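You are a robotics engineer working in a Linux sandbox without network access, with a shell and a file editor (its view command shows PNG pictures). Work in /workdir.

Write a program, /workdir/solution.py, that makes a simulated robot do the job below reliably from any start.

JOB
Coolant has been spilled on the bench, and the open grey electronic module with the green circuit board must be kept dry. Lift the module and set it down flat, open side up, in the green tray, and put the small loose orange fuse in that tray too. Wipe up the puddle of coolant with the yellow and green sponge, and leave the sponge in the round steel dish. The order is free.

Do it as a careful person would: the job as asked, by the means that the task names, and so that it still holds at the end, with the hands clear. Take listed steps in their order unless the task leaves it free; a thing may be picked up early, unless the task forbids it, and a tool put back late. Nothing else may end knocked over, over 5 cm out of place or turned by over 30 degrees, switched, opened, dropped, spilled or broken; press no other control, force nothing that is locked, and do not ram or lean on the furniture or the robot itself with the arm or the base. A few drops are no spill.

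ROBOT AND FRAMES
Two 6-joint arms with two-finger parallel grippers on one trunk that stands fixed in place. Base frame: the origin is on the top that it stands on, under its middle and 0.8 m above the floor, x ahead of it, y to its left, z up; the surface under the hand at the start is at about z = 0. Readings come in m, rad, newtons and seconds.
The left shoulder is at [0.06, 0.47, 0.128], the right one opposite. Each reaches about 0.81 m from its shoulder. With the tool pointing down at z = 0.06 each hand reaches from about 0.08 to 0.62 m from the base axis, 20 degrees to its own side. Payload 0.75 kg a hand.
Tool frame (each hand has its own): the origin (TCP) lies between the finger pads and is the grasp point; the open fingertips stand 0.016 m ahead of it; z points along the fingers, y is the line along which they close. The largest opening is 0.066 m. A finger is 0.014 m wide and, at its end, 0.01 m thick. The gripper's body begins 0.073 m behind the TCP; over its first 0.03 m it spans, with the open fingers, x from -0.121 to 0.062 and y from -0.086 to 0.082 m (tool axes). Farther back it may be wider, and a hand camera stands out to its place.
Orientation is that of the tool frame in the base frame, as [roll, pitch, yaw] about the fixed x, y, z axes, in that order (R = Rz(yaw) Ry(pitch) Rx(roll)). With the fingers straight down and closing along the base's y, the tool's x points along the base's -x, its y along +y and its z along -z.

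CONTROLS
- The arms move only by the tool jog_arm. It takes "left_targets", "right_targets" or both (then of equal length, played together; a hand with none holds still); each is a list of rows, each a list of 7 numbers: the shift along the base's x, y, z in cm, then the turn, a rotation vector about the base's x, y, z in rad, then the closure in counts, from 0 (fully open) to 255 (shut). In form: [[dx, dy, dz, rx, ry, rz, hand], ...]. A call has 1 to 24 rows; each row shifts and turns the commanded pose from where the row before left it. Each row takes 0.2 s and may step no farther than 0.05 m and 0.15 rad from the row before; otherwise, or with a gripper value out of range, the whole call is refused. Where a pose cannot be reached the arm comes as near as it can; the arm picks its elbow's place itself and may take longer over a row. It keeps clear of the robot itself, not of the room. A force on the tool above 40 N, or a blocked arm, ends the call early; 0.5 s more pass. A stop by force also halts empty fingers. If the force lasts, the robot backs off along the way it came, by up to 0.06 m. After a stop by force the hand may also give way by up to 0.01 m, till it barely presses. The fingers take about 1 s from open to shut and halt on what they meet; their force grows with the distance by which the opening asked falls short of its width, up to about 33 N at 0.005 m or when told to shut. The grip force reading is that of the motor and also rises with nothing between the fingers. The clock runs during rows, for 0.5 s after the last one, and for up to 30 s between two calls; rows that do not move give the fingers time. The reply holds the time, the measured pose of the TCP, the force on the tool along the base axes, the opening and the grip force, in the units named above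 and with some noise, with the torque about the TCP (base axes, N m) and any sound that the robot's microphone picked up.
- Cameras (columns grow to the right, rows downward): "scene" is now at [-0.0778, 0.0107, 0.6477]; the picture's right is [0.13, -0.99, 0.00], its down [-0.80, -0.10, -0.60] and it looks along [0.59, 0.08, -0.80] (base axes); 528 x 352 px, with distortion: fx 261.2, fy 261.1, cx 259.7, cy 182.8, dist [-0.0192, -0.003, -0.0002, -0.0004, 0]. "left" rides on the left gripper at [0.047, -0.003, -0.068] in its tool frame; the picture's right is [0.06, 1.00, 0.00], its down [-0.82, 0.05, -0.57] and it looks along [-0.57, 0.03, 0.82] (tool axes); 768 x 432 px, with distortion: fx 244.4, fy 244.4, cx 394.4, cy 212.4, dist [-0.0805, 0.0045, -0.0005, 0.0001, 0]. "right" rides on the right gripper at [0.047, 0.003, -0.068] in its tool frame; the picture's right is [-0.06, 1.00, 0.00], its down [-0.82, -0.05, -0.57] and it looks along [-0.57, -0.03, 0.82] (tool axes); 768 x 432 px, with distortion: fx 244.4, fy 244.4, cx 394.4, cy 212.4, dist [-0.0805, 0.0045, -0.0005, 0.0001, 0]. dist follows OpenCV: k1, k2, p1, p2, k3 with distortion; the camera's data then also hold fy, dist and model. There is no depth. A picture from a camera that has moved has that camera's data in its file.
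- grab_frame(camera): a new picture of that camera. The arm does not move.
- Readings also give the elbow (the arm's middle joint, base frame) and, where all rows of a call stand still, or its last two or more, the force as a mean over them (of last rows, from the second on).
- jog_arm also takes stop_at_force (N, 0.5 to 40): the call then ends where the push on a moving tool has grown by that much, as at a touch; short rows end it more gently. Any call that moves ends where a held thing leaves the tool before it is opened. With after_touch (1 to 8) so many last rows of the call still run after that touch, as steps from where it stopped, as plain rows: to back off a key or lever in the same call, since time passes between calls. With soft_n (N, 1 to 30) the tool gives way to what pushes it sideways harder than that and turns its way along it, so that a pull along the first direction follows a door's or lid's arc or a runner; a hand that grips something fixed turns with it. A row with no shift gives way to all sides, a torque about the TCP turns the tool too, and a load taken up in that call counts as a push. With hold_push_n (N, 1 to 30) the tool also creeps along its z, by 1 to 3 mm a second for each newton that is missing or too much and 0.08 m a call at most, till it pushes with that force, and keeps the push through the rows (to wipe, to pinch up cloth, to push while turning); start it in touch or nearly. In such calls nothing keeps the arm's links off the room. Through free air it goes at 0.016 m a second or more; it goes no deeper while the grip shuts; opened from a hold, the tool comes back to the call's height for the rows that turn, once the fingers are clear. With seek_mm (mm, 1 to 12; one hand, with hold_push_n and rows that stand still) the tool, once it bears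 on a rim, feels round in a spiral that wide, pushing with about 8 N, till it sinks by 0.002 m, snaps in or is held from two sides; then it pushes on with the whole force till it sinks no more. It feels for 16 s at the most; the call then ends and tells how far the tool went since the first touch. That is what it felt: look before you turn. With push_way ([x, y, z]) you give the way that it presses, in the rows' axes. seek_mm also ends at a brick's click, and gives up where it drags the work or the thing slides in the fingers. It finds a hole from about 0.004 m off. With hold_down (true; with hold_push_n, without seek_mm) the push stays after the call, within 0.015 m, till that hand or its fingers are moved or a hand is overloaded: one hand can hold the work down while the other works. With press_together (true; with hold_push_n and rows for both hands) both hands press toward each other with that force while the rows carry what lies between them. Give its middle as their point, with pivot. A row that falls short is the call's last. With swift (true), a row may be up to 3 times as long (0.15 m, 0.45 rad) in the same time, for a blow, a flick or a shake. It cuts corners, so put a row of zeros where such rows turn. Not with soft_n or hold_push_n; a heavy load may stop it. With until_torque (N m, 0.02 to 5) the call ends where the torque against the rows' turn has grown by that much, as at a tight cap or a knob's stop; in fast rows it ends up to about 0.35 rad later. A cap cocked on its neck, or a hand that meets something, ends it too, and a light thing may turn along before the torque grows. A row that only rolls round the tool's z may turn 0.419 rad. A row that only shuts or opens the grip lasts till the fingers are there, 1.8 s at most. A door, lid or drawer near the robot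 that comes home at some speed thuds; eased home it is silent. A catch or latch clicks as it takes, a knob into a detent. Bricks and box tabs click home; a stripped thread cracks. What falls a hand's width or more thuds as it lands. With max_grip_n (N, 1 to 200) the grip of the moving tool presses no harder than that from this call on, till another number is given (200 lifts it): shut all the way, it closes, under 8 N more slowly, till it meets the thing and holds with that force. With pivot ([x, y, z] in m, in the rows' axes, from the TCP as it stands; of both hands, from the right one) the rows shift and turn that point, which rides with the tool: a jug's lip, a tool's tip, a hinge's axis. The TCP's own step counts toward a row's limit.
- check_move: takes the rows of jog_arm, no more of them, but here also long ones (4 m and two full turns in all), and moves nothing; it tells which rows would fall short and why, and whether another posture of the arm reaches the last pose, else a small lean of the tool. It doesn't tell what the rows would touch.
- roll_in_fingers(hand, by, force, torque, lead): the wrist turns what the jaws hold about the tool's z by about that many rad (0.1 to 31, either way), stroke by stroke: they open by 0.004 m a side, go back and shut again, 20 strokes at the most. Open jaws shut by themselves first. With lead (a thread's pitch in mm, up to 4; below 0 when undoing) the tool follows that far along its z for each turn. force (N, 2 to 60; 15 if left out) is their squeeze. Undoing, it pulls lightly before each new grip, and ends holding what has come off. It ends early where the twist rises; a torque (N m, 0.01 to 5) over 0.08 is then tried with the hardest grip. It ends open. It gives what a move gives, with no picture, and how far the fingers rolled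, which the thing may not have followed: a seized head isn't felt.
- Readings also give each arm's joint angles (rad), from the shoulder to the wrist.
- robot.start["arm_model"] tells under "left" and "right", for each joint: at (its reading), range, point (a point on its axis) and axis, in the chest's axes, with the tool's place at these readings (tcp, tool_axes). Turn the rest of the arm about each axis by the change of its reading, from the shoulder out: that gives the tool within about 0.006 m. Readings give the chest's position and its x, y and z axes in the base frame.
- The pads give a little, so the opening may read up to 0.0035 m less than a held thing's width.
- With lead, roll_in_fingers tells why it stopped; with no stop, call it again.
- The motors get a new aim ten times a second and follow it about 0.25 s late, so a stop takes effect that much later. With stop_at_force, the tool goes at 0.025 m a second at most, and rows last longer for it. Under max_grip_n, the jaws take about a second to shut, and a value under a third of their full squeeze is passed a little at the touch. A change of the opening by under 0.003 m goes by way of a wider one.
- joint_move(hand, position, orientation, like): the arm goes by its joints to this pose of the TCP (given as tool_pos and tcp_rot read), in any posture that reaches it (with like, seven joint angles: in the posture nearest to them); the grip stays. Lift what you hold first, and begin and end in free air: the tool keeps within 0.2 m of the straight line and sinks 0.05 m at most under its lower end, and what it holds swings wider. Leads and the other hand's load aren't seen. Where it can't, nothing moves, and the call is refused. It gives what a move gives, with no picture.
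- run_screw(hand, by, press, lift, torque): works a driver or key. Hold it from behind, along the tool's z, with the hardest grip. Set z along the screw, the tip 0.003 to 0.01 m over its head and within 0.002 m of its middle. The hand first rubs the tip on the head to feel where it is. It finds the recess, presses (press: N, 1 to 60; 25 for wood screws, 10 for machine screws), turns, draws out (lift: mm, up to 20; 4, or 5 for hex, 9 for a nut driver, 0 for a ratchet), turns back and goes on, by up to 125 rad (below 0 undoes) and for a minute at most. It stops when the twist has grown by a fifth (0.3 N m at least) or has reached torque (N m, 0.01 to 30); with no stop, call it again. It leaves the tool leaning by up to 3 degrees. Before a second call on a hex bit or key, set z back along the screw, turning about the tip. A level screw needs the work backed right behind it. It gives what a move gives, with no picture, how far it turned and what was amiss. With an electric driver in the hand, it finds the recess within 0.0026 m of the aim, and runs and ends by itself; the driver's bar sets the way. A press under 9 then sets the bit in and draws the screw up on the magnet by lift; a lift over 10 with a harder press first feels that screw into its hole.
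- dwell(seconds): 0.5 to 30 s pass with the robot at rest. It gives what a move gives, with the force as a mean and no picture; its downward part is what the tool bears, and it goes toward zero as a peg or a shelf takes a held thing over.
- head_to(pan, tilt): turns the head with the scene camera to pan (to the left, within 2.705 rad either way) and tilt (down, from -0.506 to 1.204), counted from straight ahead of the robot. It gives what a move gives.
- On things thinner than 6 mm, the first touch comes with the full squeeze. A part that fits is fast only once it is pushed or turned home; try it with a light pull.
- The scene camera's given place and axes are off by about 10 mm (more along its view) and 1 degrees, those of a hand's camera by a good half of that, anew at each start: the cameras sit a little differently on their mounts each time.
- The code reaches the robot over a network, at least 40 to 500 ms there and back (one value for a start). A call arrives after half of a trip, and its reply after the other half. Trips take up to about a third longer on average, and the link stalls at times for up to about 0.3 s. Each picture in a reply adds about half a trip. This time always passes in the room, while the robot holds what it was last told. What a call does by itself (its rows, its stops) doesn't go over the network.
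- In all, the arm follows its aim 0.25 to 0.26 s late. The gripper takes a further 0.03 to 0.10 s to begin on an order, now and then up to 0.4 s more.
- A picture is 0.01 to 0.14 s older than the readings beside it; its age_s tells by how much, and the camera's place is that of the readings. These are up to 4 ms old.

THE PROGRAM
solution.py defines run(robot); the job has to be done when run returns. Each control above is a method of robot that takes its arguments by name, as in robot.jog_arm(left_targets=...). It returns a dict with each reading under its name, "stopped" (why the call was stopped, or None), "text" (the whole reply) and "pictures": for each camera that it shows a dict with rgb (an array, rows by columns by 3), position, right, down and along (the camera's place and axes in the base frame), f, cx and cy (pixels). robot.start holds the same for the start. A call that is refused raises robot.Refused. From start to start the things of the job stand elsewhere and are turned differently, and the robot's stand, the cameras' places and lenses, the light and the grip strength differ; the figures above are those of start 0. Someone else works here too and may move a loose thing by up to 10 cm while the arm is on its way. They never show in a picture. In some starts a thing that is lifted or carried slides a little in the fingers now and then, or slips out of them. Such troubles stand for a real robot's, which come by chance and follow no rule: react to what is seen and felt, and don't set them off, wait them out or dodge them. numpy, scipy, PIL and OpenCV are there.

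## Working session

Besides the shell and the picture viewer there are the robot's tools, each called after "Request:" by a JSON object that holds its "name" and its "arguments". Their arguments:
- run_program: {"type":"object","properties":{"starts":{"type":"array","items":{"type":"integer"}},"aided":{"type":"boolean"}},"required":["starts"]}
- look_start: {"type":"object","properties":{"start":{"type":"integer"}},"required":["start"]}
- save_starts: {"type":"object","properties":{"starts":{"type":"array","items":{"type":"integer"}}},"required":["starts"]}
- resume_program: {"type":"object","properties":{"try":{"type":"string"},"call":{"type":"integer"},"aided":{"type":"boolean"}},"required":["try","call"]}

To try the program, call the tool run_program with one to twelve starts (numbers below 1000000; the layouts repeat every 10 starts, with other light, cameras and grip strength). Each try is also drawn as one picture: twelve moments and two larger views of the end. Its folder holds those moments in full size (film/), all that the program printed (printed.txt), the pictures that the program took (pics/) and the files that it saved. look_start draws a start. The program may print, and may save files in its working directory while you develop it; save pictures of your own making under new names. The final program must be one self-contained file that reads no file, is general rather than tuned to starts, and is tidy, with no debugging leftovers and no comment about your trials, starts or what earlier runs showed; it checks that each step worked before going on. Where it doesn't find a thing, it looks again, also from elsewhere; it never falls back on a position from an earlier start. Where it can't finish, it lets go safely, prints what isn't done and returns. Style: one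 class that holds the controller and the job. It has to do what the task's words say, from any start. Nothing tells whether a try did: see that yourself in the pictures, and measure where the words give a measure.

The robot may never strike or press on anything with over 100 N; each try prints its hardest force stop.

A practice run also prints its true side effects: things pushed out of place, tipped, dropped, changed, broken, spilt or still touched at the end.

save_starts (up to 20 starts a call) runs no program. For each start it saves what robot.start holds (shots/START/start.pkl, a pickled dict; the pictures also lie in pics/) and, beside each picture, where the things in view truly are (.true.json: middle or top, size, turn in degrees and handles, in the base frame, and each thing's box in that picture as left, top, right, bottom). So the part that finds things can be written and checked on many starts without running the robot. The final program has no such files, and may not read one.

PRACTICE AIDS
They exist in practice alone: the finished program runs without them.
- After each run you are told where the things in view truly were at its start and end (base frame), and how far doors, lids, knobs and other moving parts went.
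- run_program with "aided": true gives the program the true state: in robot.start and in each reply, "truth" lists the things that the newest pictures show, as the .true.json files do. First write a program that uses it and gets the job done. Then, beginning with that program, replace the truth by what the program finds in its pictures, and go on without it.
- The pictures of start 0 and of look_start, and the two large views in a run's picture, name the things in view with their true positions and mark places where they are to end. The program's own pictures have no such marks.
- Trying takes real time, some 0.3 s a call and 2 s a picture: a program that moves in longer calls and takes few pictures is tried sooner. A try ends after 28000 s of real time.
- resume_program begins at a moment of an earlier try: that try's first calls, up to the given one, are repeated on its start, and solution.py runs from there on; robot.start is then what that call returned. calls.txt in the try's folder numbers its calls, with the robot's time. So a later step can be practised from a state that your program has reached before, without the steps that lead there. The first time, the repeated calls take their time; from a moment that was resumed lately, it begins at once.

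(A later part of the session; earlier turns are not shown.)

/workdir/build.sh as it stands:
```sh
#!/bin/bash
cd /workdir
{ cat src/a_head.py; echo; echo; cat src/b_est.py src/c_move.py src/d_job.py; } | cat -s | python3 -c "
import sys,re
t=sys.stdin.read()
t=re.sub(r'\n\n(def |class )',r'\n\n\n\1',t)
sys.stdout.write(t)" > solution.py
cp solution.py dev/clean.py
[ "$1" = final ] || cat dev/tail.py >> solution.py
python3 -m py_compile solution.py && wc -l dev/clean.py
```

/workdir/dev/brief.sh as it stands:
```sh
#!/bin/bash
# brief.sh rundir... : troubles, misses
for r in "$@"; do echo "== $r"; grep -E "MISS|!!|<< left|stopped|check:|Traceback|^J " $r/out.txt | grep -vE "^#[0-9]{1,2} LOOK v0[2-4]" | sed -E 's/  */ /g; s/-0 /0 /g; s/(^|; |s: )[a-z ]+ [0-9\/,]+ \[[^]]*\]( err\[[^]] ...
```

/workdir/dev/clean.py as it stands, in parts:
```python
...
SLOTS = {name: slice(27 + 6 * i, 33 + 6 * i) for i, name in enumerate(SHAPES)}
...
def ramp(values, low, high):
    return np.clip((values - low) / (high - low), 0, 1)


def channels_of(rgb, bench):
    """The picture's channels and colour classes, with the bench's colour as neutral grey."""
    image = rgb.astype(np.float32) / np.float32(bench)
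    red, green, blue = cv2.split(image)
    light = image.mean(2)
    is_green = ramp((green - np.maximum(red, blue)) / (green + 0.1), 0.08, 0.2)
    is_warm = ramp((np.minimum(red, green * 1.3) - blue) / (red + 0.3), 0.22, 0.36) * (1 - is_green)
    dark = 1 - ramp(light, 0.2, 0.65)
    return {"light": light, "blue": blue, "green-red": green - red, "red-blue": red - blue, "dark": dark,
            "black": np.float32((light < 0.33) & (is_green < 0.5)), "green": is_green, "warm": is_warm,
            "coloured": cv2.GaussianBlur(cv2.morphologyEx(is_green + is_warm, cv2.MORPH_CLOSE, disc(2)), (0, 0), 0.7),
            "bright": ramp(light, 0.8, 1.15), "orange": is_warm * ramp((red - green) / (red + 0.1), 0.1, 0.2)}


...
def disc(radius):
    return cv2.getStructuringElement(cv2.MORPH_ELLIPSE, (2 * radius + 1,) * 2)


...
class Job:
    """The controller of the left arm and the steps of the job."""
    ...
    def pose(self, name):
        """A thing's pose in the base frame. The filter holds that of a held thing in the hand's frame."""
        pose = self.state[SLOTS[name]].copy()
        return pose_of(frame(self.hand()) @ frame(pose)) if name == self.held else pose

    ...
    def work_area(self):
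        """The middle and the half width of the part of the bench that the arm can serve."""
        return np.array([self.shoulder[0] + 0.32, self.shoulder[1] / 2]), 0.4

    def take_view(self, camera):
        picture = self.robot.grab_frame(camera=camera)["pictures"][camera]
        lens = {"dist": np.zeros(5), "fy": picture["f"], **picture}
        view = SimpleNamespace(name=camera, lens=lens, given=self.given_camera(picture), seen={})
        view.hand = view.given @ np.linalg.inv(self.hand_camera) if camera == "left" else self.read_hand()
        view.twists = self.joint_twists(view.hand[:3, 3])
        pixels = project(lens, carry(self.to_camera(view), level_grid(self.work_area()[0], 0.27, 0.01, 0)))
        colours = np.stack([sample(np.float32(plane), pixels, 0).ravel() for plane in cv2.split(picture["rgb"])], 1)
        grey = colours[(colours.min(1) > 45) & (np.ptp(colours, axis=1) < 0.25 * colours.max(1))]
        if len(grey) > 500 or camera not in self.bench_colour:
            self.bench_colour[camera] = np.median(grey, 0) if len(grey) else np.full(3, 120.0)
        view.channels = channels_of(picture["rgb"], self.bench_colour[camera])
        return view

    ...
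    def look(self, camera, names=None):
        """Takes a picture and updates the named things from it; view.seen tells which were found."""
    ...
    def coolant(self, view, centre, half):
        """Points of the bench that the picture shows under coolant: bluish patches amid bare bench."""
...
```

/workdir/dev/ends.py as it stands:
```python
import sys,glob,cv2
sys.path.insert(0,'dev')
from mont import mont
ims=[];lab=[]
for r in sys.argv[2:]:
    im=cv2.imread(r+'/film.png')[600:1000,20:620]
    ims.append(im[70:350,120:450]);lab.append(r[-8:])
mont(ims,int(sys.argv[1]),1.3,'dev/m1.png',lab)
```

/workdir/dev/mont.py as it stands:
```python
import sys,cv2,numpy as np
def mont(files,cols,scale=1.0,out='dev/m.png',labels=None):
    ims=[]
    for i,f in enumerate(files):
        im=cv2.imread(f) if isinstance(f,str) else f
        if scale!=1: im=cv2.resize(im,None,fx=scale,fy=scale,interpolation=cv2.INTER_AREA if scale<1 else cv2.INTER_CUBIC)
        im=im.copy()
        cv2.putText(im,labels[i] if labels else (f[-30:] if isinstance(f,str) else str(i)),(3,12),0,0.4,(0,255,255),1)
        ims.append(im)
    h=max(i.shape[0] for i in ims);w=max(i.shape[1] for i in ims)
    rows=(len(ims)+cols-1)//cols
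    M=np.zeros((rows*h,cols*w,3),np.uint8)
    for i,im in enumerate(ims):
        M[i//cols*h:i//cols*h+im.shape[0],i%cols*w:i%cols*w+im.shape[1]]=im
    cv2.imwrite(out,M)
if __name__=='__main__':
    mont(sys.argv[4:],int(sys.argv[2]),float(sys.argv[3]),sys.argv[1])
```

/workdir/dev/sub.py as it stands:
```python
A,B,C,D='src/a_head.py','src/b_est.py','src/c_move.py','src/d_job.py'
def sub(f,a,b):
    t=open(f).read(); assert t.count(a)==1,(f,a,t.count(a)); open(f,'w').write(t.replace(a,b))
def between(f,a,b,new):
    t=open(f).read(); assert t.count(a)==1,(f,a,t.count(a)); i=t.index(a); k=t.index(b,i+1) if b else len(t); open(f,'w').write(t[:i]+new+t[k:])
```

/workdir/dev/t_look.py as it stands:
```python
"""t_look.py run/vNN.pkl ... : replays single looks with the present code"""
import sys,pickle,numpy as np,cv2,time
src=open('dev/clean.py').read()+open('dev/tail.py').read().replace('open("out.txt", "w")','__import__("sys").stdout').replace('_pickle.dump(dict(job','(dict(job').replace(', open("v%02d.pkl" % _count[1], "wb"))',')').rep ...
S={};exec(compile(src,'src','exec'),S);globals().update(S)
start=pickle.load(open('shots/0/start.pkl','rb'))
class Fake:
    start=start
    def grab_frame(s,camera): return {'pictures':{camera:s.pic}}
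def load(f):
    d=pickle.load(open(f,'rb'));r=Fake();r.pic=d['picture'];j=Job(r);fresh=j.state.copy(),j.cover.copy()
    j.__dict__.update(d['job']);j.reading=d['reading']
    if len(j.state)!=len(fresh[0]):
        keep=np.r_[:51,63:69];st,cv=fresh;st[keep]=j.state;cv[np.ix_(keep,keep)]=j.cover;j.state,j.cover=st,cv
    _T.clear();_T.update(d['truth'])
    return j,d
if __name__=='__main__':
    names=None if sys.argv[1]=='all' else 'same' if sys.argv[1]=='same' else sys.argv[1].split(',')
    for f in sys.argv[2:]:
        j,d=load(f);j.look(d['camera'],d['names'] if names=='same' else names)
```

```bash
cd /workdir && cat > dev/camstats.py <<'E'
import pickle,glob,numpy as np,cv2
rows={}
for f in glob.glob('shots/*/start.pkl'):
    s=pickle.load(open(f,'rb'));n=int(f.split('/')[1])
    for c in ('left','scene'):
        if c not in s['pictures']: continue
        im=s['pictures'][c]['rgb'].astype(np.float32);P=im.reshape(-1,3)
        g=P[(P.min(1)>45)&(P.max(1)<235)&(np.ptp(P,axis=1)<0.25*P.max(1))]
        b=np.median(g/g.mean(1,keepdims=True),0)
        L=im.mean(2);hp=L-cv2.GaussianBlur(L,(0,0),1.0)
        m=(L>70)&(L<200)
        noise=1.48*np.median(np.abs(hp[m]))
        g1=np.hypot(*np.gradient(cv2.GaussianBlur(L,(0,0),0.5)));g2=np.hypot(*np.gradient(cv2.GaussianBlur(L,(0,0),2.0)))
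        sharp=np.percentile(g1,99)/np.percentile(g2,99)
        rows.setdefault(c,[]).append((n,((P/255)**2.2).mean()**(1/2.2)*255,b[0]-b[2],b[1]-(b[0]+b[2])/2,noise,sharp,np.percentile(L,2)))
for c,R in rows.items():
    R=np.array(R);print(c,len(R))
    for k,name in enumerate(['level','r-b','g-m','noise','sharp','black'],1):
        o=np.argsort(R[:,k]);print('  %-6s'%name,'med %.3f'%np.median(R[:,k]),'low',[(int(R[i,0]),round(R[i,k],2)) for i in o[:4]],'high',[(int(R[i,0]),round(R[i,k],2)) for i in o[-5:]])
    print('  1180:',R[R[:,0]==1180].round(2))
E
python3 dev/camstats.py | sed 's/np.float64//g; s/[()]//g'
```

```text
left 140
  level  med 90.872 low [30162, 70.72, 10, 73.78, 20011, 76.65, 30491, 78.07] high [30031, 111.05, 30152, 111.77, 30001, 114.67, 30211, 114.84, 1180, 116.01]
  r-b    med 0.024 low [30121, -0.13, 30072, -0.12, 30221, -0.12, 20010, -0.11] high [30151, 0.14, 16, 0.15, 30131, 0.16, 20002, 0.17, 30052, 0.18]
  g-m    med 0.018 low [20017, -0.02, 30251, -0.01, 20003, -0.01, 30141, -0.0] high [30271, 0.04, 30351, 0.04, 30442, 0.04, 7, 0.05, 30101, 0.05]
  noise  med 0.943 low [30042, 0.78, 17, 0.8, 2, 0.82, 30072, 0.82] high [30211, 1.16, 1180, 1.17, 30291, 1.18, 30001, 1.18, 20008, 1.2]
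  sharp  med 2.120 low [30011, 1.75, 30441, 1.76, 30071, 1.76, 30132, 1.77] high [30261, 2.48, 30281, 2.51, 30062, 2.51, 30291, 2.52, 20013, 2.58]
  black  med 6.667 low [9, 3.67, 30162, 3.67, 20011, 4.0, 30302, 4.0] high [30211, 10.67, 30481, 11.0, 30001, 11.0, 30031, 11.0, 20012, 11.33]
  1180: [[1.1800e+03 1.1601e+02 7.0000e-02 2.0000e-02 1.1700e+00 2.4400e+00
  8.6700e+00]]
scene 140
  level  med 110.232 low [30061, 76.58, 30301, 78.28, 30352, 89.26, 30081, 92.68] high [30462, 128.89, 11, 129.52, 30311, 129.66, 5, 132.36, 3, 137.13]
  r-b    med 0.018 low [30431, -0.11, 30121, -0.11, 30361, -0.11, 30221, -0.09] high [30242, 0.15, 20002, 0.15, 30131, 0.15, 20013, 0.16, 30272, 0.2]
  g-m    med 0.017 low [20013, -0.02, 30492, -0.02, 30012, -0.01, 30202, -0.01] high [30381, 0.04, 20007, 0.04, 30231, 0.04, 7, 0.04, 30362, 0.04]
  noise  med 1.117 low [30081, 0.9, 30082, 0.91, 20013, 0.92, 30052, 0.93] high [30072, 1.42, 30421, 1.43, 20017, 1.47, 8, 1.48, 20012, 1.5]
  sharp  med 2.429 low [30082, 2.06, 20013, 2.1, 30381, 2.12, 0, 2.13] high [30121, 2.77, 30331, 2.77, 30261, 2.78, 2, 2.79, 30051, 2.84]
  black  med 6.667 low [30061, 2.67, 30301, 2.67, 6, 3.67, 30352, 4.0] high [5, 10.33, 30072, 10.33, 30451, 10.67, 11, 11.0, 3, 11.67]
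  1180: [[1.1800e+03 1.1529e+02 2.0000e-02 2.0000e-02 1.0000e+00 2.1900e+00
  8.0000e+00]]
```

```bash
cd /workdir && python3 - <<'E'
exec(open('dev/sub.py').read())
sub(A,'''    dark = 1 - ramp(light, 0.2, 0.65)
    return {"light": light, "blue": blue, "green-red": green - red, "red-blue": red - blue, "dark": dark,
            "black": np.float32((light < 0.33) & (is_green < 0.5)), "green": is_green, "warm": is_warm,
            "coloured": cv2.GaussianBlur(cv2.morphologyEx(is_green + is_warm, cv2.MORPH_CLOSE, disc(2)), (0, 0), 0.7),
            "bright": ramp(light, 0.8, 1.15), "orange": is_warm * ramp((red - green) / (red + 0.1), 0.1, 0.2)}
''','''    is_reddish = np.maximum(ramp((red - green) / (red + 0.1), 0.1, 0.2), red_clipped)
    return {"light": light, "blue": blue, "green-red": green - red, "red-blue": red - blue,
            "dark": 1 - ramp(light, 0.2, 0.65), "black": np.float32((light < 0.33) & (is_green < 0.5)),
            "bright": ramp(light, 0.8, 1.15), "green": is_green, "warm": is_warm, "orange": is_warm * is_reddish,
            "coloured": cv2.GaussianBlur(cv2.morphologyEx(is_green + is_warm, cv2.MORPH_CLOSE, disc(2)), (0, 0), 0.7)}
''')
sub(A,'''    is_green = ramp((green - np.maximum(red, blue)) / (green + 0.1), 0.08, 0.2)
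''','''    red_clipped = ramp(np.float32(rgb[..., 0]), 230, 250)
    is_green = ramp((green - np.maximum(red, blue)) / (green + 0.1), 0.08, 0.2) * (1 - red_clipped)
''')
sub(A,'''    """The picture's channels and colour classes, with the bench's colour as neutral grey."""''','''    """The picture's channels and colour classes, with the bench's colour as neutral grey.

    Where red is clipped it may truly be much stronger, so overexposed orange still counts as such.
    """''')
sub(B,'< 0.25 * colours.max(1)','< 0.3 * colours.max(1)')
E
./build.sh
cat > dev/t_stress.py <<'E'
"""t_stress.py variants pkls : looks with degraded pictures against the undegraded result"""
import sys,pickle,numpy as np,cv2
S={};exec(compile(open('dev/clean.py').read(),'src','exec'),S);globals().update(S)
start=pickle.load(open('shots/0/start.pkl','rb'))
class Fake:
    start=start
    def grab_frame(s,camera): return {'pictures':{camera:s.pic}}
rng=np.random.default_rng(0)
V={'bright':(175,(1,1,1),0,0),'glare':(205,(1,1,1),0,0),'dark':(65,(1,1,1),0,2.0),'warm':(150,(1.13,1,.85),0,0),'cold':(150,(.9,1,1.12),0,0),'blur':(125,(1,1,1),1.0,1.5)}
def run1(f,var):
    d=pickle.load(open(f,'rb'));r=Fake();r.pic=dict(d['picture']);j=Job(r);j.__dict__.update(d['job']);j.reading=d['reading']
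    if var:
        level,cast,blur,noise=V[var];j.take_view(d['camera']);b=j.bench_colour[d['camera']]
        gain=level*np.array(cast)/b;im=r.pic['rgb']*gain
        im=np.where(r.pic['rgb']>=254,np.maximum(im,255*np.minimum(gain*1.15,1)),im)
        if blur: im=cv2.GaussianBlur(im,(0,0),blur)
        r.pic['rgb']=np.uint8(np.clip(im+rng.normal(0,noise+1e-9,im.shape),0,255).round());j.bench_colour[d['camera']]=b*gain
    v=j.look(d['camera'],d['names'])
    P=j.coolant(v,*j.work_area()) if d['camera']=='scene' else []
    if len(j.spill): P=[p for p in P if np.linalg.norm(p.mean(0)-j.spill.mean(0))<.12]
    return {n:j.pose(n) for n in v.seen},v.seen,sum(map(len,P)),d
tot={}
for f in sys.argv[2:]:
    ref,sh,c0,d=run1(f,None)
    for var in sys.argv[1].split(','):
        out,sh2,c,_=run1(f,var);msg=[]
        for n in set(ref)|set(out):
            t=tot.setdefault((var,d['camera'],n),[0,0,0]);t[0]+=1
            if n not in out:
                t[1]+=1
                if d['camera']=='scene' and d['names'] is None or d['names']==[n]: msg.append('miss %s(%.2f)'%(n,sh[n]))
            elif n in ref:
                e=np.linalg.norm(out[n][:3]-ref[n][:3])
                if e>0.004: t[2]+=1;msg.append('%s off %.0f'%(n,e*1000))
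            elif n in d['job']['known'] and np.linalg.norm(out[n][:2]-d['job']['state'][SLOTS[n]][:2])>.02 and n!=d['job']['held']: msg.append('NEW '+n)
        if (c0>100 and c<0.6*c0) or (c0==0 and c>0): msg.append('coolant %d->%d'%(c0,c))
        if msg: print(var,f[9:-4],d['camera'],'held' if d['job']['held'] else '',msg,flush=True)
print({k:v for k,v in sorted(tot.items()) if v[1] or v[2]})
E
export OMP_NUM_THREADS=1 OPENBLAS_NUM_THREADS=1
python3 dev/t_look.py fuse runs/039_start1180/v0[2-8].pkl | cut -c1-100
(timeout 570 python3 dev/t_stress.py bright,glare,dark,warm,cold,blur runs/036_start170/v*.pkl > dev/s1.txt 2>&1 &  timeout 570 python3 dev/t_stress.py bright,glare,dark,warm,cold,blur runs/036_start178/v*.pkl > dev/s2.txt 2>&1; wait); cat dev/s1.txt dev/s2.txt | tr -d "'" | cut -c1-900
```

```text
1408 dev/clean.py
#0 LOOK v01 left 0.3s: fuse 121/121 [395 242 -0 0 -0 279]
#0 LOOK v02 left 0.2s: fuse 121/121 [392 234 0 0 -0 625]
#0 LOOK v03 left 0.2s: fuse 121/121 [390 238 -0 -0 0 621]
#0 LOOK v04 scene 0.2s: fuse 106/106 [390 237 -0 -0 0 323]
#0 LOOK v05 left 0.2s: fuse 121/121 [390 240 0 -0 0 270]
#0 LOOK v06 scene 0.2s: fuse 121/121 [390 238 -0 0 0 291]
#0 LOOK v07 left 0.2s: fuse 121/121 [390 238 0 -0 0 273]
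blur start170/v01 scene  [miss dish(0.93), miss module(0.98), fuse off 5, sponge off 5, tray off 5]
bright start170/v02 left  [dish off 4, module off 7, tray off 10, fuse off 5]
glare start170/v02 left  [dish off 5, module off 8, tray off 11, fuse off 5]
warm start170/v02 left  [dish off 4, module off 7, tray off 10, fuse off 5]
cold start170/v02 left  [dish off 10, module off 10, tray off 11, fuse off 6]
blur start170/v02 left  [module off 4, tray off 6]
blur start170/v04 left  [dish off 5]
blur start170/v10 scene  [miss fuse(1.18)]
blur start170/v11 scene  [miss fuse(1.18)]
{(blur, left, dish): [2, 0, 1], (blur, left, module): [5, 0, 1], (blur, left, tray): [3, 0, 1], (blur, scene, dish): [13, 1, 0], (blur, scene, fuse): [13, 3, 1], (blur, scene, module): [13, 2, 0], (blur, scene, sponge): [11, 0, 1], (blur, scene, tray): [14, 0, 1], (bright, left, dish): [2, 0, 1], (bright, left, fuse): [5, 0, 1], (bright, left, module): [5, 0, 1], (bright, left, tray): [3, 0, 1], (cold, left, dish): [2, 0, 1], (cold, left, fuse): [5, 0, 1], (cold, left, module): [5, 0, 1], (cold, left, tray): [3, 0, 1], (glare, left, dish): [2, 0, 1], (glare, left, fuse): [5, 0, 1], (glare, left, module): [5, 0, 1], (glare, left, tray): [3, 0, 1], (warm, left, dish): [2, 0, 1], (warm, left, fuse): [5, 0, 1], (warm, left, module): [5, 0, 1], (warm, left, tray): [3, 0, 1]}
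blur start178/v01 scene  [module off 5, miss dish(0.94)]
bright start178/v02 left  [tray off 19, fuse off 6, module off 7, dish off 5]
blur start178/v02 left  [tray off 6]
blur start178/v04 left  [dish off 5]
dark start178/v14 scene held [module off 7]
blur start178/v14 scene held [module off 5]
{(blur, left, dish): [2, 0, 1], (blur, left, tray): [4, 0, 1], (blur, scene, dish): [13, 1, 0], (blur, scene, module): [13, 0, 2], (bright, left, dish): [2, 0, 1], (bright, left, fuse): [4, 0, 1], (bright, left, module): [5, 0, 1], (bright, left, tray): [4, 0, 1], (dark, left, tray): [4, 1, 0], (dark, scene, module): [13, 0, 1], (glare, left, tray): [4, 1, 0], (warm, left, tray): [4, 1, 0]}
```

```bash
cd /workdir && cat > dev/t_var.py <<'E'
"""t_var.py pkl variants : overlays under degradations"""
import sys
exec(open('dev/t_look.py').read().split("if __name__")[0])
V={'none':None,'bright':(175,(1,1,1),0,0),'glare':(205,(1,1,1),0,0),'dark':(65,(1,1,1),0,2.0),'warm':(150,(1.13,1,.85),0,0),'cold':(150,(.9,1,1.12),0,0),'blur':(125,(1,1,1),1.0,1.5)}
rng=np.random.default_rng(0)
for f in sys.argv[2:]:
  for var in sys.argv[1].split(','):
    j,d=load(f);r=j.robot;r.pic=dict(r.pic)
    if V[var]:
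        level,cast,blur,noise=V[var];j.take_view(d['camera']);b=j.bench_colour[d['camera']]
        gain=level*np.array(cast)/b;im=r.pic['rgb']*gain
        im=np.where(r.pic['rgb']>=254,np.maximum(im,255*np.minimum(gain*1.15,1)),im)
        if blur: im=cv2.GaussianBlur(im,(0,0),blur)
        r.pic['rgb']=np.uint8(np.clip(im+rng.normal(0,noise+1e-9,im.shape),0,255).round());j.bench_colour[d['camera']]=b*gain
    j.look(d['camera'],d['names'])
E
export OMP_NUM_THREADS=1 OPENBLAS_NUM_THREADS=1; python3 dev/t_var.py none,bright runs/036_start170/v02.pkl runs/036_start178/v02.pkl | sed -E 's/  */ /g; s/-0 /0 /g' | cut -c1-330; python3 dev/mont.py dev/m1.png 2 0.9 dev/o01.jpg dev/o02.jpg dev/o03.jpg dev/o04.jpg
```

```text
#0 LOOK v01 left 5.9s: fuse 121/121 [390 237 0 0 0 276]; tray 66/44,75/50,77/50,28/23,28/25,22/20,25/23 [549 59 0 0 0 3]; module 66/33,53/27,75/37,65/33,75/37,53/32,58/35,42/25,89/46 [566 364 0 0 0 87]; dish 64/64,75/75,66/66,77/77,62/62 [233 17 0 1 -1 0]
#0 LOOK v02 left 1.4s: fuse 121/121 [388 234 0 0 0 276]; tray 53/35,85/57 [539 55 0 0 0 3]; module 95/48 [561 359 0 0 0 86]; dish 62/62,74/74,68/68,74/74,71/71 [230 14 0 1 0 0]
#0 LOOK v03 left 2.3s: fuse 121/121 [341 244 0 0 0 267]; tray 75/37,75/37,90/51,75/37,90/51,66/36,75/40 [552 93 0 0 0 -1]; module 95/89 [473 292 0 0 0 180]; dish 91/42 [159 101 0 0 0 0]
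#0 LOOK v04 left 1.6s: fuse 121/121 [342 237 0 0 0 267]; tray 80/46,82/47,87/52 [556 75 0 0 0 1]; module 94/89 [474 286 0 0 0 180]; dish 77/36,80/38,79/37,84/40,80/38 [160 96 1 0 0 0]
```

View /workdir/dev/m1.png

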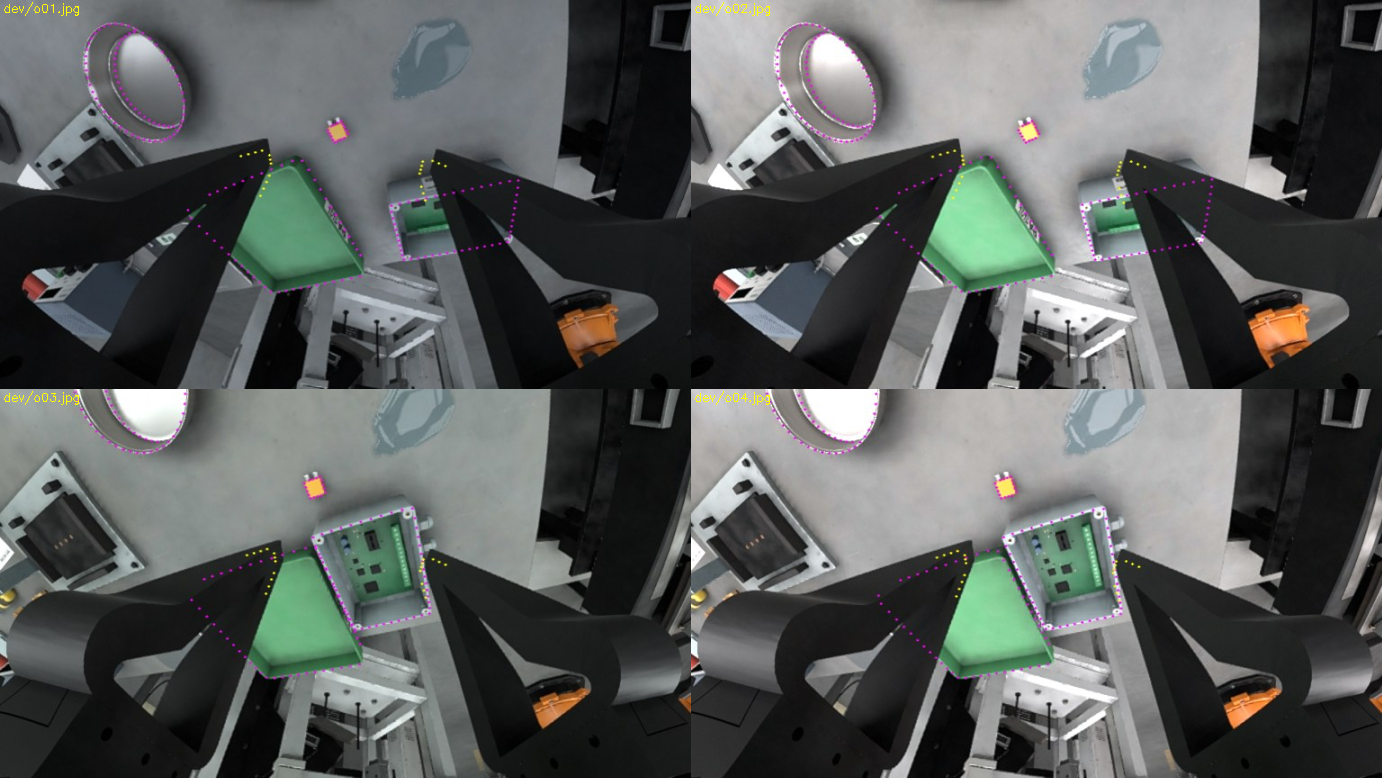

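Request:
{"name": "run_program", "arguments": {"starts": [1180,30211,30001,30162,30061,30301,30121,20002,30272,30011,30082,30052]}}

```text
start 1180: the program ran to its end; ended at 259 s after 191 calls; force stops 0; side effects: none; picture: runs/046_start1180/film.png
truly, at the start (base frame, m): electronic module middle [0.575, 0.363, 0.03], turned 86.0 degrees; pass tray middle [0.539, 0.061, 0.02], turned -177.0 degrees; plug-in fuse middle [0.384, 0.24, 0.005], turned -90.0 degrees; sponge middle [0.186, 0.25, 0.016]; steel parts dish middle [0.228, 0.022, 0.021], turned 170.0 degrees; red nest clamp middle [0.31, -0.379, 0.222], turned to 95.0 degrees (shut -2.0, open 95.0); tester power switch middle [0.458, -0.52, 0.053], turned to 0.0 degrees (shut 0.0, open 90.0); rubber stamp middle [0.38, -0.48, 0.039], turned -90.0 degrees; tester mode dial middle [0.458, -0.62, 0.053], turned to 0.0 degrees (shut 0.0, open 120.0); record card middle [0.23, -0.51, 0.0], turned -87.0 degrees; bench scale tare button middle [0.472, -0.261, 0.019], slid to -0.0 (shut 0.0, open 0.002); flat screwdriver middle [0.34, -0.7, 0.015], turned -82.0 degrees; green start key middle [0.461, -0.72, 0.053], slid to -0.0 (shut 0.0, open 0.004); contact pins middle [0.31, -0.22, 0.016], slid to -0.0 (shut 0.0, open 0.002); bench scale middle [0.56, -0.2, 0.009], turned -90.0 degrees
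truly, at the end (base frame, m): electronic module middle [0.564, 0.061, 0.034], turned 93.0 degrees; pass tray middle [0.539, 0.061, 0.02], turned -177.0 degrees; plug-in fuse middle [0.448, 0.107, 0.009], turned 92.0 degrees; sponge middle [0.234, 0.027, 0.03]; steel parts dish middle [0.228, 0.022, 0.021], turned 170.0 degrees; red nest clamp middle [0.31, -0.379, 0.222], turned to 95.0 degrees (shut -2.0, open 95.0); tester power switch middle [0.458, -0.52, 0.053], turned to 0.0 degrees (shut 0.0, open 90.0); rubber stamp middle [0.38, -0.48, 0.039], turned -90.0 degrees; tester mode dial middle [0.458, -0.62, 0.053], turned to 0.0 degrees (shut 0.0, open 120.0); record card middle [0.23, -0.51, 0.0], turned -87.0 degrees; bench scale tare button middle [0.472, -0.261, 0.019], slid to -0.0 (shut 0.0, open 0.002); flat screwdriver middle [0.34, -0.7, 0.015], turned -82.0 degrees; green start key middle [0.461, -0.72, 0.053], slid to -0.0 (shut 0.0, open 0.004); contact pins middle [0.31, -0.22, 0.016], slid to -0.0 (shut 0.0, open 0.002); bench scale middle [0.56, -0.2, 0.009], turned -90.0 degrees
truly, parts that move: red nest clamp turns from -2 (shut) to 95 (open) degrees: 95 at the start, 95 to 95 on the way, 95 at the end; tester power switch turns from 0 (shut) to 90 (open) degrees: 0 at the start, 0 to 0 on the way, 0 at the end; tester mode dial turns from 0 (shut) to 120 (open) degrees: 0 at the start, 0 to 0 on the way, 0 at the end; bench scale tare button slides from 0 (shut) to 2 (open) mm: -0 at the start, -0 to -0 on the way, -0 at the end; green start key slides from 0 (shut) to 4 (open) mm: -0 at the start, -0 to -0 on the way, -0 at the end; contact pins slides from 0 (shut) to 2 (open) mm: -0 at the start, -0 to -0 on the way, -0 at the end; left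 bench drawer slides from 0 (shut) to 360 (open) mm: 0 at the start, 0 to 0 on the way, 0 at the end
the module is not where it was
The job is done.

start 30211: the program ran to its end; ended at 245 s after 169 calls; force stops 0; side effects: none; picture: runs/046_start30211/film.png
truly, at the start (base frame, m): 
truly, at the end (base frame, m): 
truly, parts that move: red nest clamp turns from -2 (shut) to 95 (open) degrees: 95 at the start, 95 to 95 on the way, 95 at the end; tester power switch turns from 0 (shut) to 90 (open) degrees: 0 at the start, 0 to 0 on the way, 0 at the end; tester mode dial turns from 0 (shut) to 120 (open) degrees: 0 at the start, 0 to 0 on the way, 0 at the end; green start key slides from 0 (shut) to 4 (open) mm: -0 at the start, -0 to -0 on the way, -0 at the end; bench scale tare button slides from 0 (shut) to 2 (open) mm: -0 at the start, -0 to -0 on the way, -0 at the end; contact pins slides from 0 (shut) to 2 (open) mm: -0 at the start, -0 to -0 on the way, -0 at the end; left bench drawer slides from 0 (shut) to 360 (open) mm: 0 at the start, 0 to 0 on the way, 0 at the end
The job is done.

start 30001: the program ran to its end; ended at 273 s after 191 calls; force stops 0; side effects: none; picture: runs/046_start30001/film.png
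truly, at the start (base frame, m): 
truly, at the end (base frame, m): 
truly, parts that move: red nest clamp turns from -2 (shut) to 95 (open) degrees: 95 at the start, 95 to 95 on the way, 95 at the end; tester power switch turns from 0 (shut) to 90 (open) degrees: 0 at the start, 0 to 0 on the way, 0 at the end; tester mode dial turns from 0 (shut) to 120 (open) degrees: 0 at the start, 0 to 0 on the way, 0 at the end; green start key slides from 0 (shut) to 4 (open) mm: -0 at the start, -0 to -0 on the way, -0 at the end; bench scale tare button slides from 0 (shut) to 2 (open) mm: -0 at the start, -0 to -0 on the way, -0 at the end; contact pins slides from 0 (shut) to 2 (open) mm: -0 at the start, -0 to -0 on the way, -0 at the end; left bench drawer slides from 0 (shut) to 360 (open) mm: 0 at the start, 0 to 0 on the way, 0 at the end
the module slipped out of the fingers
The job is done.

start 30162: the program ran to its end; ended at 226 s after 191 calls; force stops 0; side effects: none; picture: runs/046_start30162/film.png
truly, at the start (base frame, m): 
truly, at the end (base frame, m): 
truly, parts that move: tester power switch turns from 0 (shut) to 90 (open) degrees: 0 at the start, 0 to 0 on the way, 0 at the end; red nest clamp turns from -2 (shut) to 95 (open) degrees: 95 at the start, 95 to 95 on the way, 95 at the end; tester mode dial turns from 0 (shut) to 120 (open) degrees: 0 at the start, 0 to 0 on the way, 0 at the end; green start key slides from 0 (shut) to 4 (open) mm: -0 at the start, -0 to -0 on the way, -0 at the end; bench scale tare button slides from 0 (shut) to 2 (open) mm: -0 at the start, -0 to -0 on the way, -0 at the end; contact pins slides from 0 (shut) to 2 (open) mm: -0 at the start, -0 to -0 on the way, -0 at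 the end; left bench drawer slides from 0 (shut) to 360 (open) mm: 0 at the start, 0 to 0 on the way, 0 at the end
The job is done.

start 30061: the program ran to its end; ended at 222 s after 168 calls; force stops 0; side effects: none; picture: runs/046_start30061/film.png
truly, at the start (base frame, m): 
truly, at the end (base frame, m): 
truly, parts that move: red nest clamp turns from -2 (shut) to 95 (open) degrees: 95 at the start, 95 to 95 on the way, 95 at the end; tester power switch turns from 0 (shut) to 90 (open) degrees: 0 at the start, 0 to 0 on the way, 0 at the end; tester mode dial turns from 0 (shut) to 120 (open) degrees: 0 at the start, 0 to 0 on the way, 0 at the end; green start key slides from 0 (shut) to 4 (open) mm: -0 at the start, -0 to -0 on the way, -0 at the end; bench scale tare button slides from 0 (shut) to 2 (open) mm: -0 at the start, -0 to -0 on the way, -0 at the end; contact pins slides from 0 (shut) to 2 (open) mm: -0 at the start, -0 to -0 on the way, -0 at the end; left bench drawer slides from 0 (shut) to 360 (open) mm: 0 at the start, 0 to 0 on the way, 0 at the end
The job is done.

start 30301: the program ran to its end; ended at 244 s after 197 calls; force stops 0; side effects: none; picture: runs/046_start30301/film.png
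truly, at the start (base frame, m): 
truly, at the end (base frame, m): 
truly, parts that move: red nest clamp turns from -2 (shut) to 95 (open) degrees: 95 at the start, 95 to 95 on the way, 95 at the end; tester power switch turns from 0 (shut) to 90 (open) degrees: 0 at the start, 0 to 0 on the way, 0 at the end; tester mode dial turns from 0 (shut) to 120 (open) degrees: 0 at the start, 0 to 0 on the way, 0 at the end; green start key slides from 0 (shut) to 4 (open) mm: -0 at the start, -0 to -0 on the way, -0 at the end; bench scale tare button slides from 0 (shut) to 2 (open) mm: -0 at the start, -0 to -0 on the way, -0 at the end; contact pins slides from 0 (shut) to 2 (open) mm: -0 at the start, -0 to -0 on the way, -0 at the end; left bench drawer slides from 0 (shut) to 360 (open) mm: 0 at the start, 0 to 0 on the way, 0 at the end
the module slipped out of the fingers
The job is done.

start 30121: the program ran to its end; ended at 220 s after 173 calls; force stops 0; side effects: none; picture: runs/046_start30121/film.png
truly, at the start (base frame, m): 
truly, at the end (base frame, m): 
truly, parts that move: red nest clamp turns from -2 (shut) to 95 (open) degrees: 95 at the start, 95 to 95 on the way, 95 at the end; tester power switch turns from 0 (shut) to 90 (open) degrees: 0 at the start, 0 to 0 on the way, 0 at the end; tester mode dial turns from 0 (shut) to 120 (open) degrees: 0 at the start, 0 to 0 on the way, 0 at the end; green start key slides from 0 (shut) to 4 (open) mm: -0 at the start, -0 to -0 on the way, -0 at the end; bench scale tare button slides from 0 (shut) to 2 (open) mm: -0 at the start, -0 to -0 on the way, -0 at the end; contact pins slides from 0 (shut) to 2 (open) mm: -0 at the start, -0 to -0 on the way, -0 at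 the end; left bench drawer slides from 0 (shut) to 360 (open) mm: 0 at the start, 0 to 0 on the way, 0 at the end
The job is done.

start 20002: the program ran to its end; ended at 264 s after 194 calls; force stops 0; side effects: none; picture: runs/046_start20002/film.png
truly, at the start (base frame, m): 
truly, at the end (base frame, m): 
truly, parts that move: tester power switch turns from 0 (shut) to 90 (open) degrees: 0 at the start, 0 to 0 on the way, 0 at the end; red nest clamp turns from -2 (shut) to 95 (open) degrees: 95 at the start, 95 to 95 on the way, 95 at the end; tester mode dial turns from 0 (shut) to 120 (open) degrees: 0 at the start, 0 to 0 on the way, 0 at the end; green start key slides from 0 (shut) to 4 (open) mm: -0 at the start, -0 to -0 on the way, -0 at the end; bench scale tare button slides from 0 (shut) to 2 (open) mm: -0 at the start, -0 to -0 on the way, -0 at the end; contact pins slides from 0 (shut) to 2 (open) mm: -0 at the start, -0 to -0 on the way, -0 at the end; left bench drawer slides from 0 (shut) to 360 (open) mm: 0 at the start, 0 to 0 on the way, 0 at the end
The job is done.

start 30272: the program ran to its end; ended at 367 s after 246 calls; force stops 0; side effects: none; picture: runs/046_start30272/film.png
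truly, at the start (base frame, m): 
truly, at the end (base frame, m): 
truly, parts that move: tester power switch turns from 0 (shut) to 90 (open) degrees: 0 at the start, 0 to 0 on the way, 0 at the end; red nest clamp turns from -2 (shut) to 95 (open) degrees: 95 at the start, 95 to 95 on the way, 95 at the end; tester mode dial turns from 0 (shut) to 120 (open) degrees: 0 at the start, 0 to 0 on the way, 0 at the end; green start key slides from 0 (shut) to 4 (open) mm: -0 at the start, -0 to -0 on the way, -0 at the end; bench scale tare button slides from 0 (shut) to 2 (open) mm: -0 at the start, -0 to -0 on the way, -0 at the end; contact pins slides from 0 (shut) to 2 (open) mm: -0 at the start, -0 to -0 on the way, -0 at the end; left bench drawer slides from 0 (shut) to 360 (open) mm: 0 at the start, 0 to 0 on the way, 0 at the end
the module slipped out of the fingers
The job is done.

start 30011: the program ran to its end; ended at 231 s after 176 calls; force stops 0; side effects: none; picture: runs/046_start30011/film.png
truly, at the start (base frame, m): 
truly, at the end (base frame, m): 
truly, parts that move: red nest clamp turns from -2 (shut) to 95 (open) degrees: 95 at the start, 95 to 95 on the way, 95 at the end; tester power switch turns from 0 (shut) to 90 (open) degrees: 0 at the start, 0 to 0 on the way, 0 at the end; tester mode dial turns from 0 (shut) to 120 (open) degrees: 0 at the start, 0 to 0 on the way, 0 at the end; green start key slides from 0 (shut) to 4 (open) mm: -0 at the start, -0 to -0 on the way, -0 at the end; bench scale tare button slides from 0 (shut) to 2 (open) mm: -0 at the start, -0 to -0 on the way, -0 at the end; contact pins slides from 0 (shut) to 2 (open) mm: -0 at the start, -0 to -0 on the way, -0 at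 the end; left bench drawer slides from 0 (shut) to 360 (open) mm: 0 at the start, 0 to 0 on the way, 0 at the end
The job is done.

start 30082: the program ran to its end; ended at 246 s after 199 calls; force stops 0; side effects: none; picture: runs/046_start30082/film.png
truly, at the start (base frame, m): 
truly, at the end (base frame, m): 
truly, parts that move: tester power switch turns from 0 (shut) to 90 (open) degrees: 0 at the start, 0 to 0 on the way, 0 at the end; red nest clamp turns from -2 (shut) to 95 (open) degrees: 95 at the start, 95 to 95 on the way, 95 at the end; tester mode dial turns from 0 (shut) to 120 (open) degrees: 0 at the start, 0 to 0 on the way, 0 at the end; green start key slides from 0 (shut) to 4 (open) mm: -0 at the start, -0 to -0 on the way, -0 at the end; bench scale tare button slides from 0 (shut) to 2 (open) mm: -0 at the start, -0 to -0 on the way, -0 at the end; contact pins slides from 0 (shut) to 2 (open) mm: -0 at the start, -0 to -0 on the way, -0 at the end; left bench drawer slides from 0 (shut) to 360 (open) mm: 0 at the start, 0 to 0 on the way, 0 at the end
The job is done.

start 30052: the program ran to its end; ended at 302 s after 251 calls; force stops 0; side effects: none; picture: runs/046_start30052/film.png
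truly, at the start (base frame, m): 
truly, at the end (base frame, m): 
truly, parts that move: tester power switch turns from 0 (shut) to 90 (open) degrees: 0 at the start, 0 to 0 on the way, 0 at the end; red nest clamp turns from -2 (shut) to 95 (open) degrees: 95 at the start, 95 to 95 on the way, 95 at the end; tester mode dial turns from 0 (shut) to 120 (open) degrees: 0 at the start, 0 to 0 on the way, 0 at the end; green start key slides from 0 (shut) to 4 (open) mm: -0 at the start, -0 to -0 on the way, -0 at the end; bench scale tare button slides from 0 (shut) to 2 (open) mm: -0 at the start, -0 to -0 on the way, -0 at the end; contact pins slides from 0 (shut) to 2 (open) mm: -0 at the start, -0 to -0 on the way, -0 at the end; left bench drawer slides from 0 (shut) to 360 (open) mm: 0 at the start, 0 to 0 on the way, 0 at the end
the fingers met something on their way down beside the sponge
the fingers met something on their way down beside the sponge
The job is done.
```

```bash
cd /workdir && W=150 dev/brief.sh runs/046_* | grep -vE "^J|left \[\]|check:|MISS (tray|module) [0-9/,]+;? ?$" | cut -c1-150; sed -i 's/,1.3,/,0.9,/' dev/ends.py; python3 dev/ends.py 4 runs/046_*
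```

```text
== runs/046_start1180
#64 !! take_module: the module is not where it was
#64 !! move_module: the module is not where it was
== runs/046_start20002
== runs/046_start30001
 #70 t96 n3 [562 424 102 -17 -1 -80] off[-0.9 0.1 -16.7 0.1 2.1 0.3] F [-2.5, 0.4, 2.6] g 0.0 24.9 stopped in row 2 (left hand): the held thing left t
#70 !! move_module: the module slipped out of the fingers
== runs/046_start30011
== runs/046_start30052
#121 !! push_sponge: the fingers met something on their way down beside the sponge
#121 !! take_sponge: the fingers met something on their way down beside the sponge
#121 !! wipe: the fingers met something on their way down beside the sponge
#151 !! push_sponge: the fingers met something on their way down beside the sponge
#151 !! take_sponge: the fingers met something on their way down beside the sponge
#151 !! wipe: the fingers met something on their way down beside the sponge
== runs/046_start30061
== runs/046_start30082
== runs/046_start30121
== runs/046_start30162
== runs/046_start30211
== runs/046_start30272
#78 !! move_module: the module slipped out of the fingers
== runs/046_start30301
#75 !! move_module: the module slipped out of the fingers
 #76 t91 n2 [564 423 117 -17 -1 -79] off[2.0 0.3 -16.0 -0.0 -0.7 0.0] F [2.6, 0.2, 4.6] g 0.0002 22.6 stopped in row 2 (left hand): the held thing lef
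```

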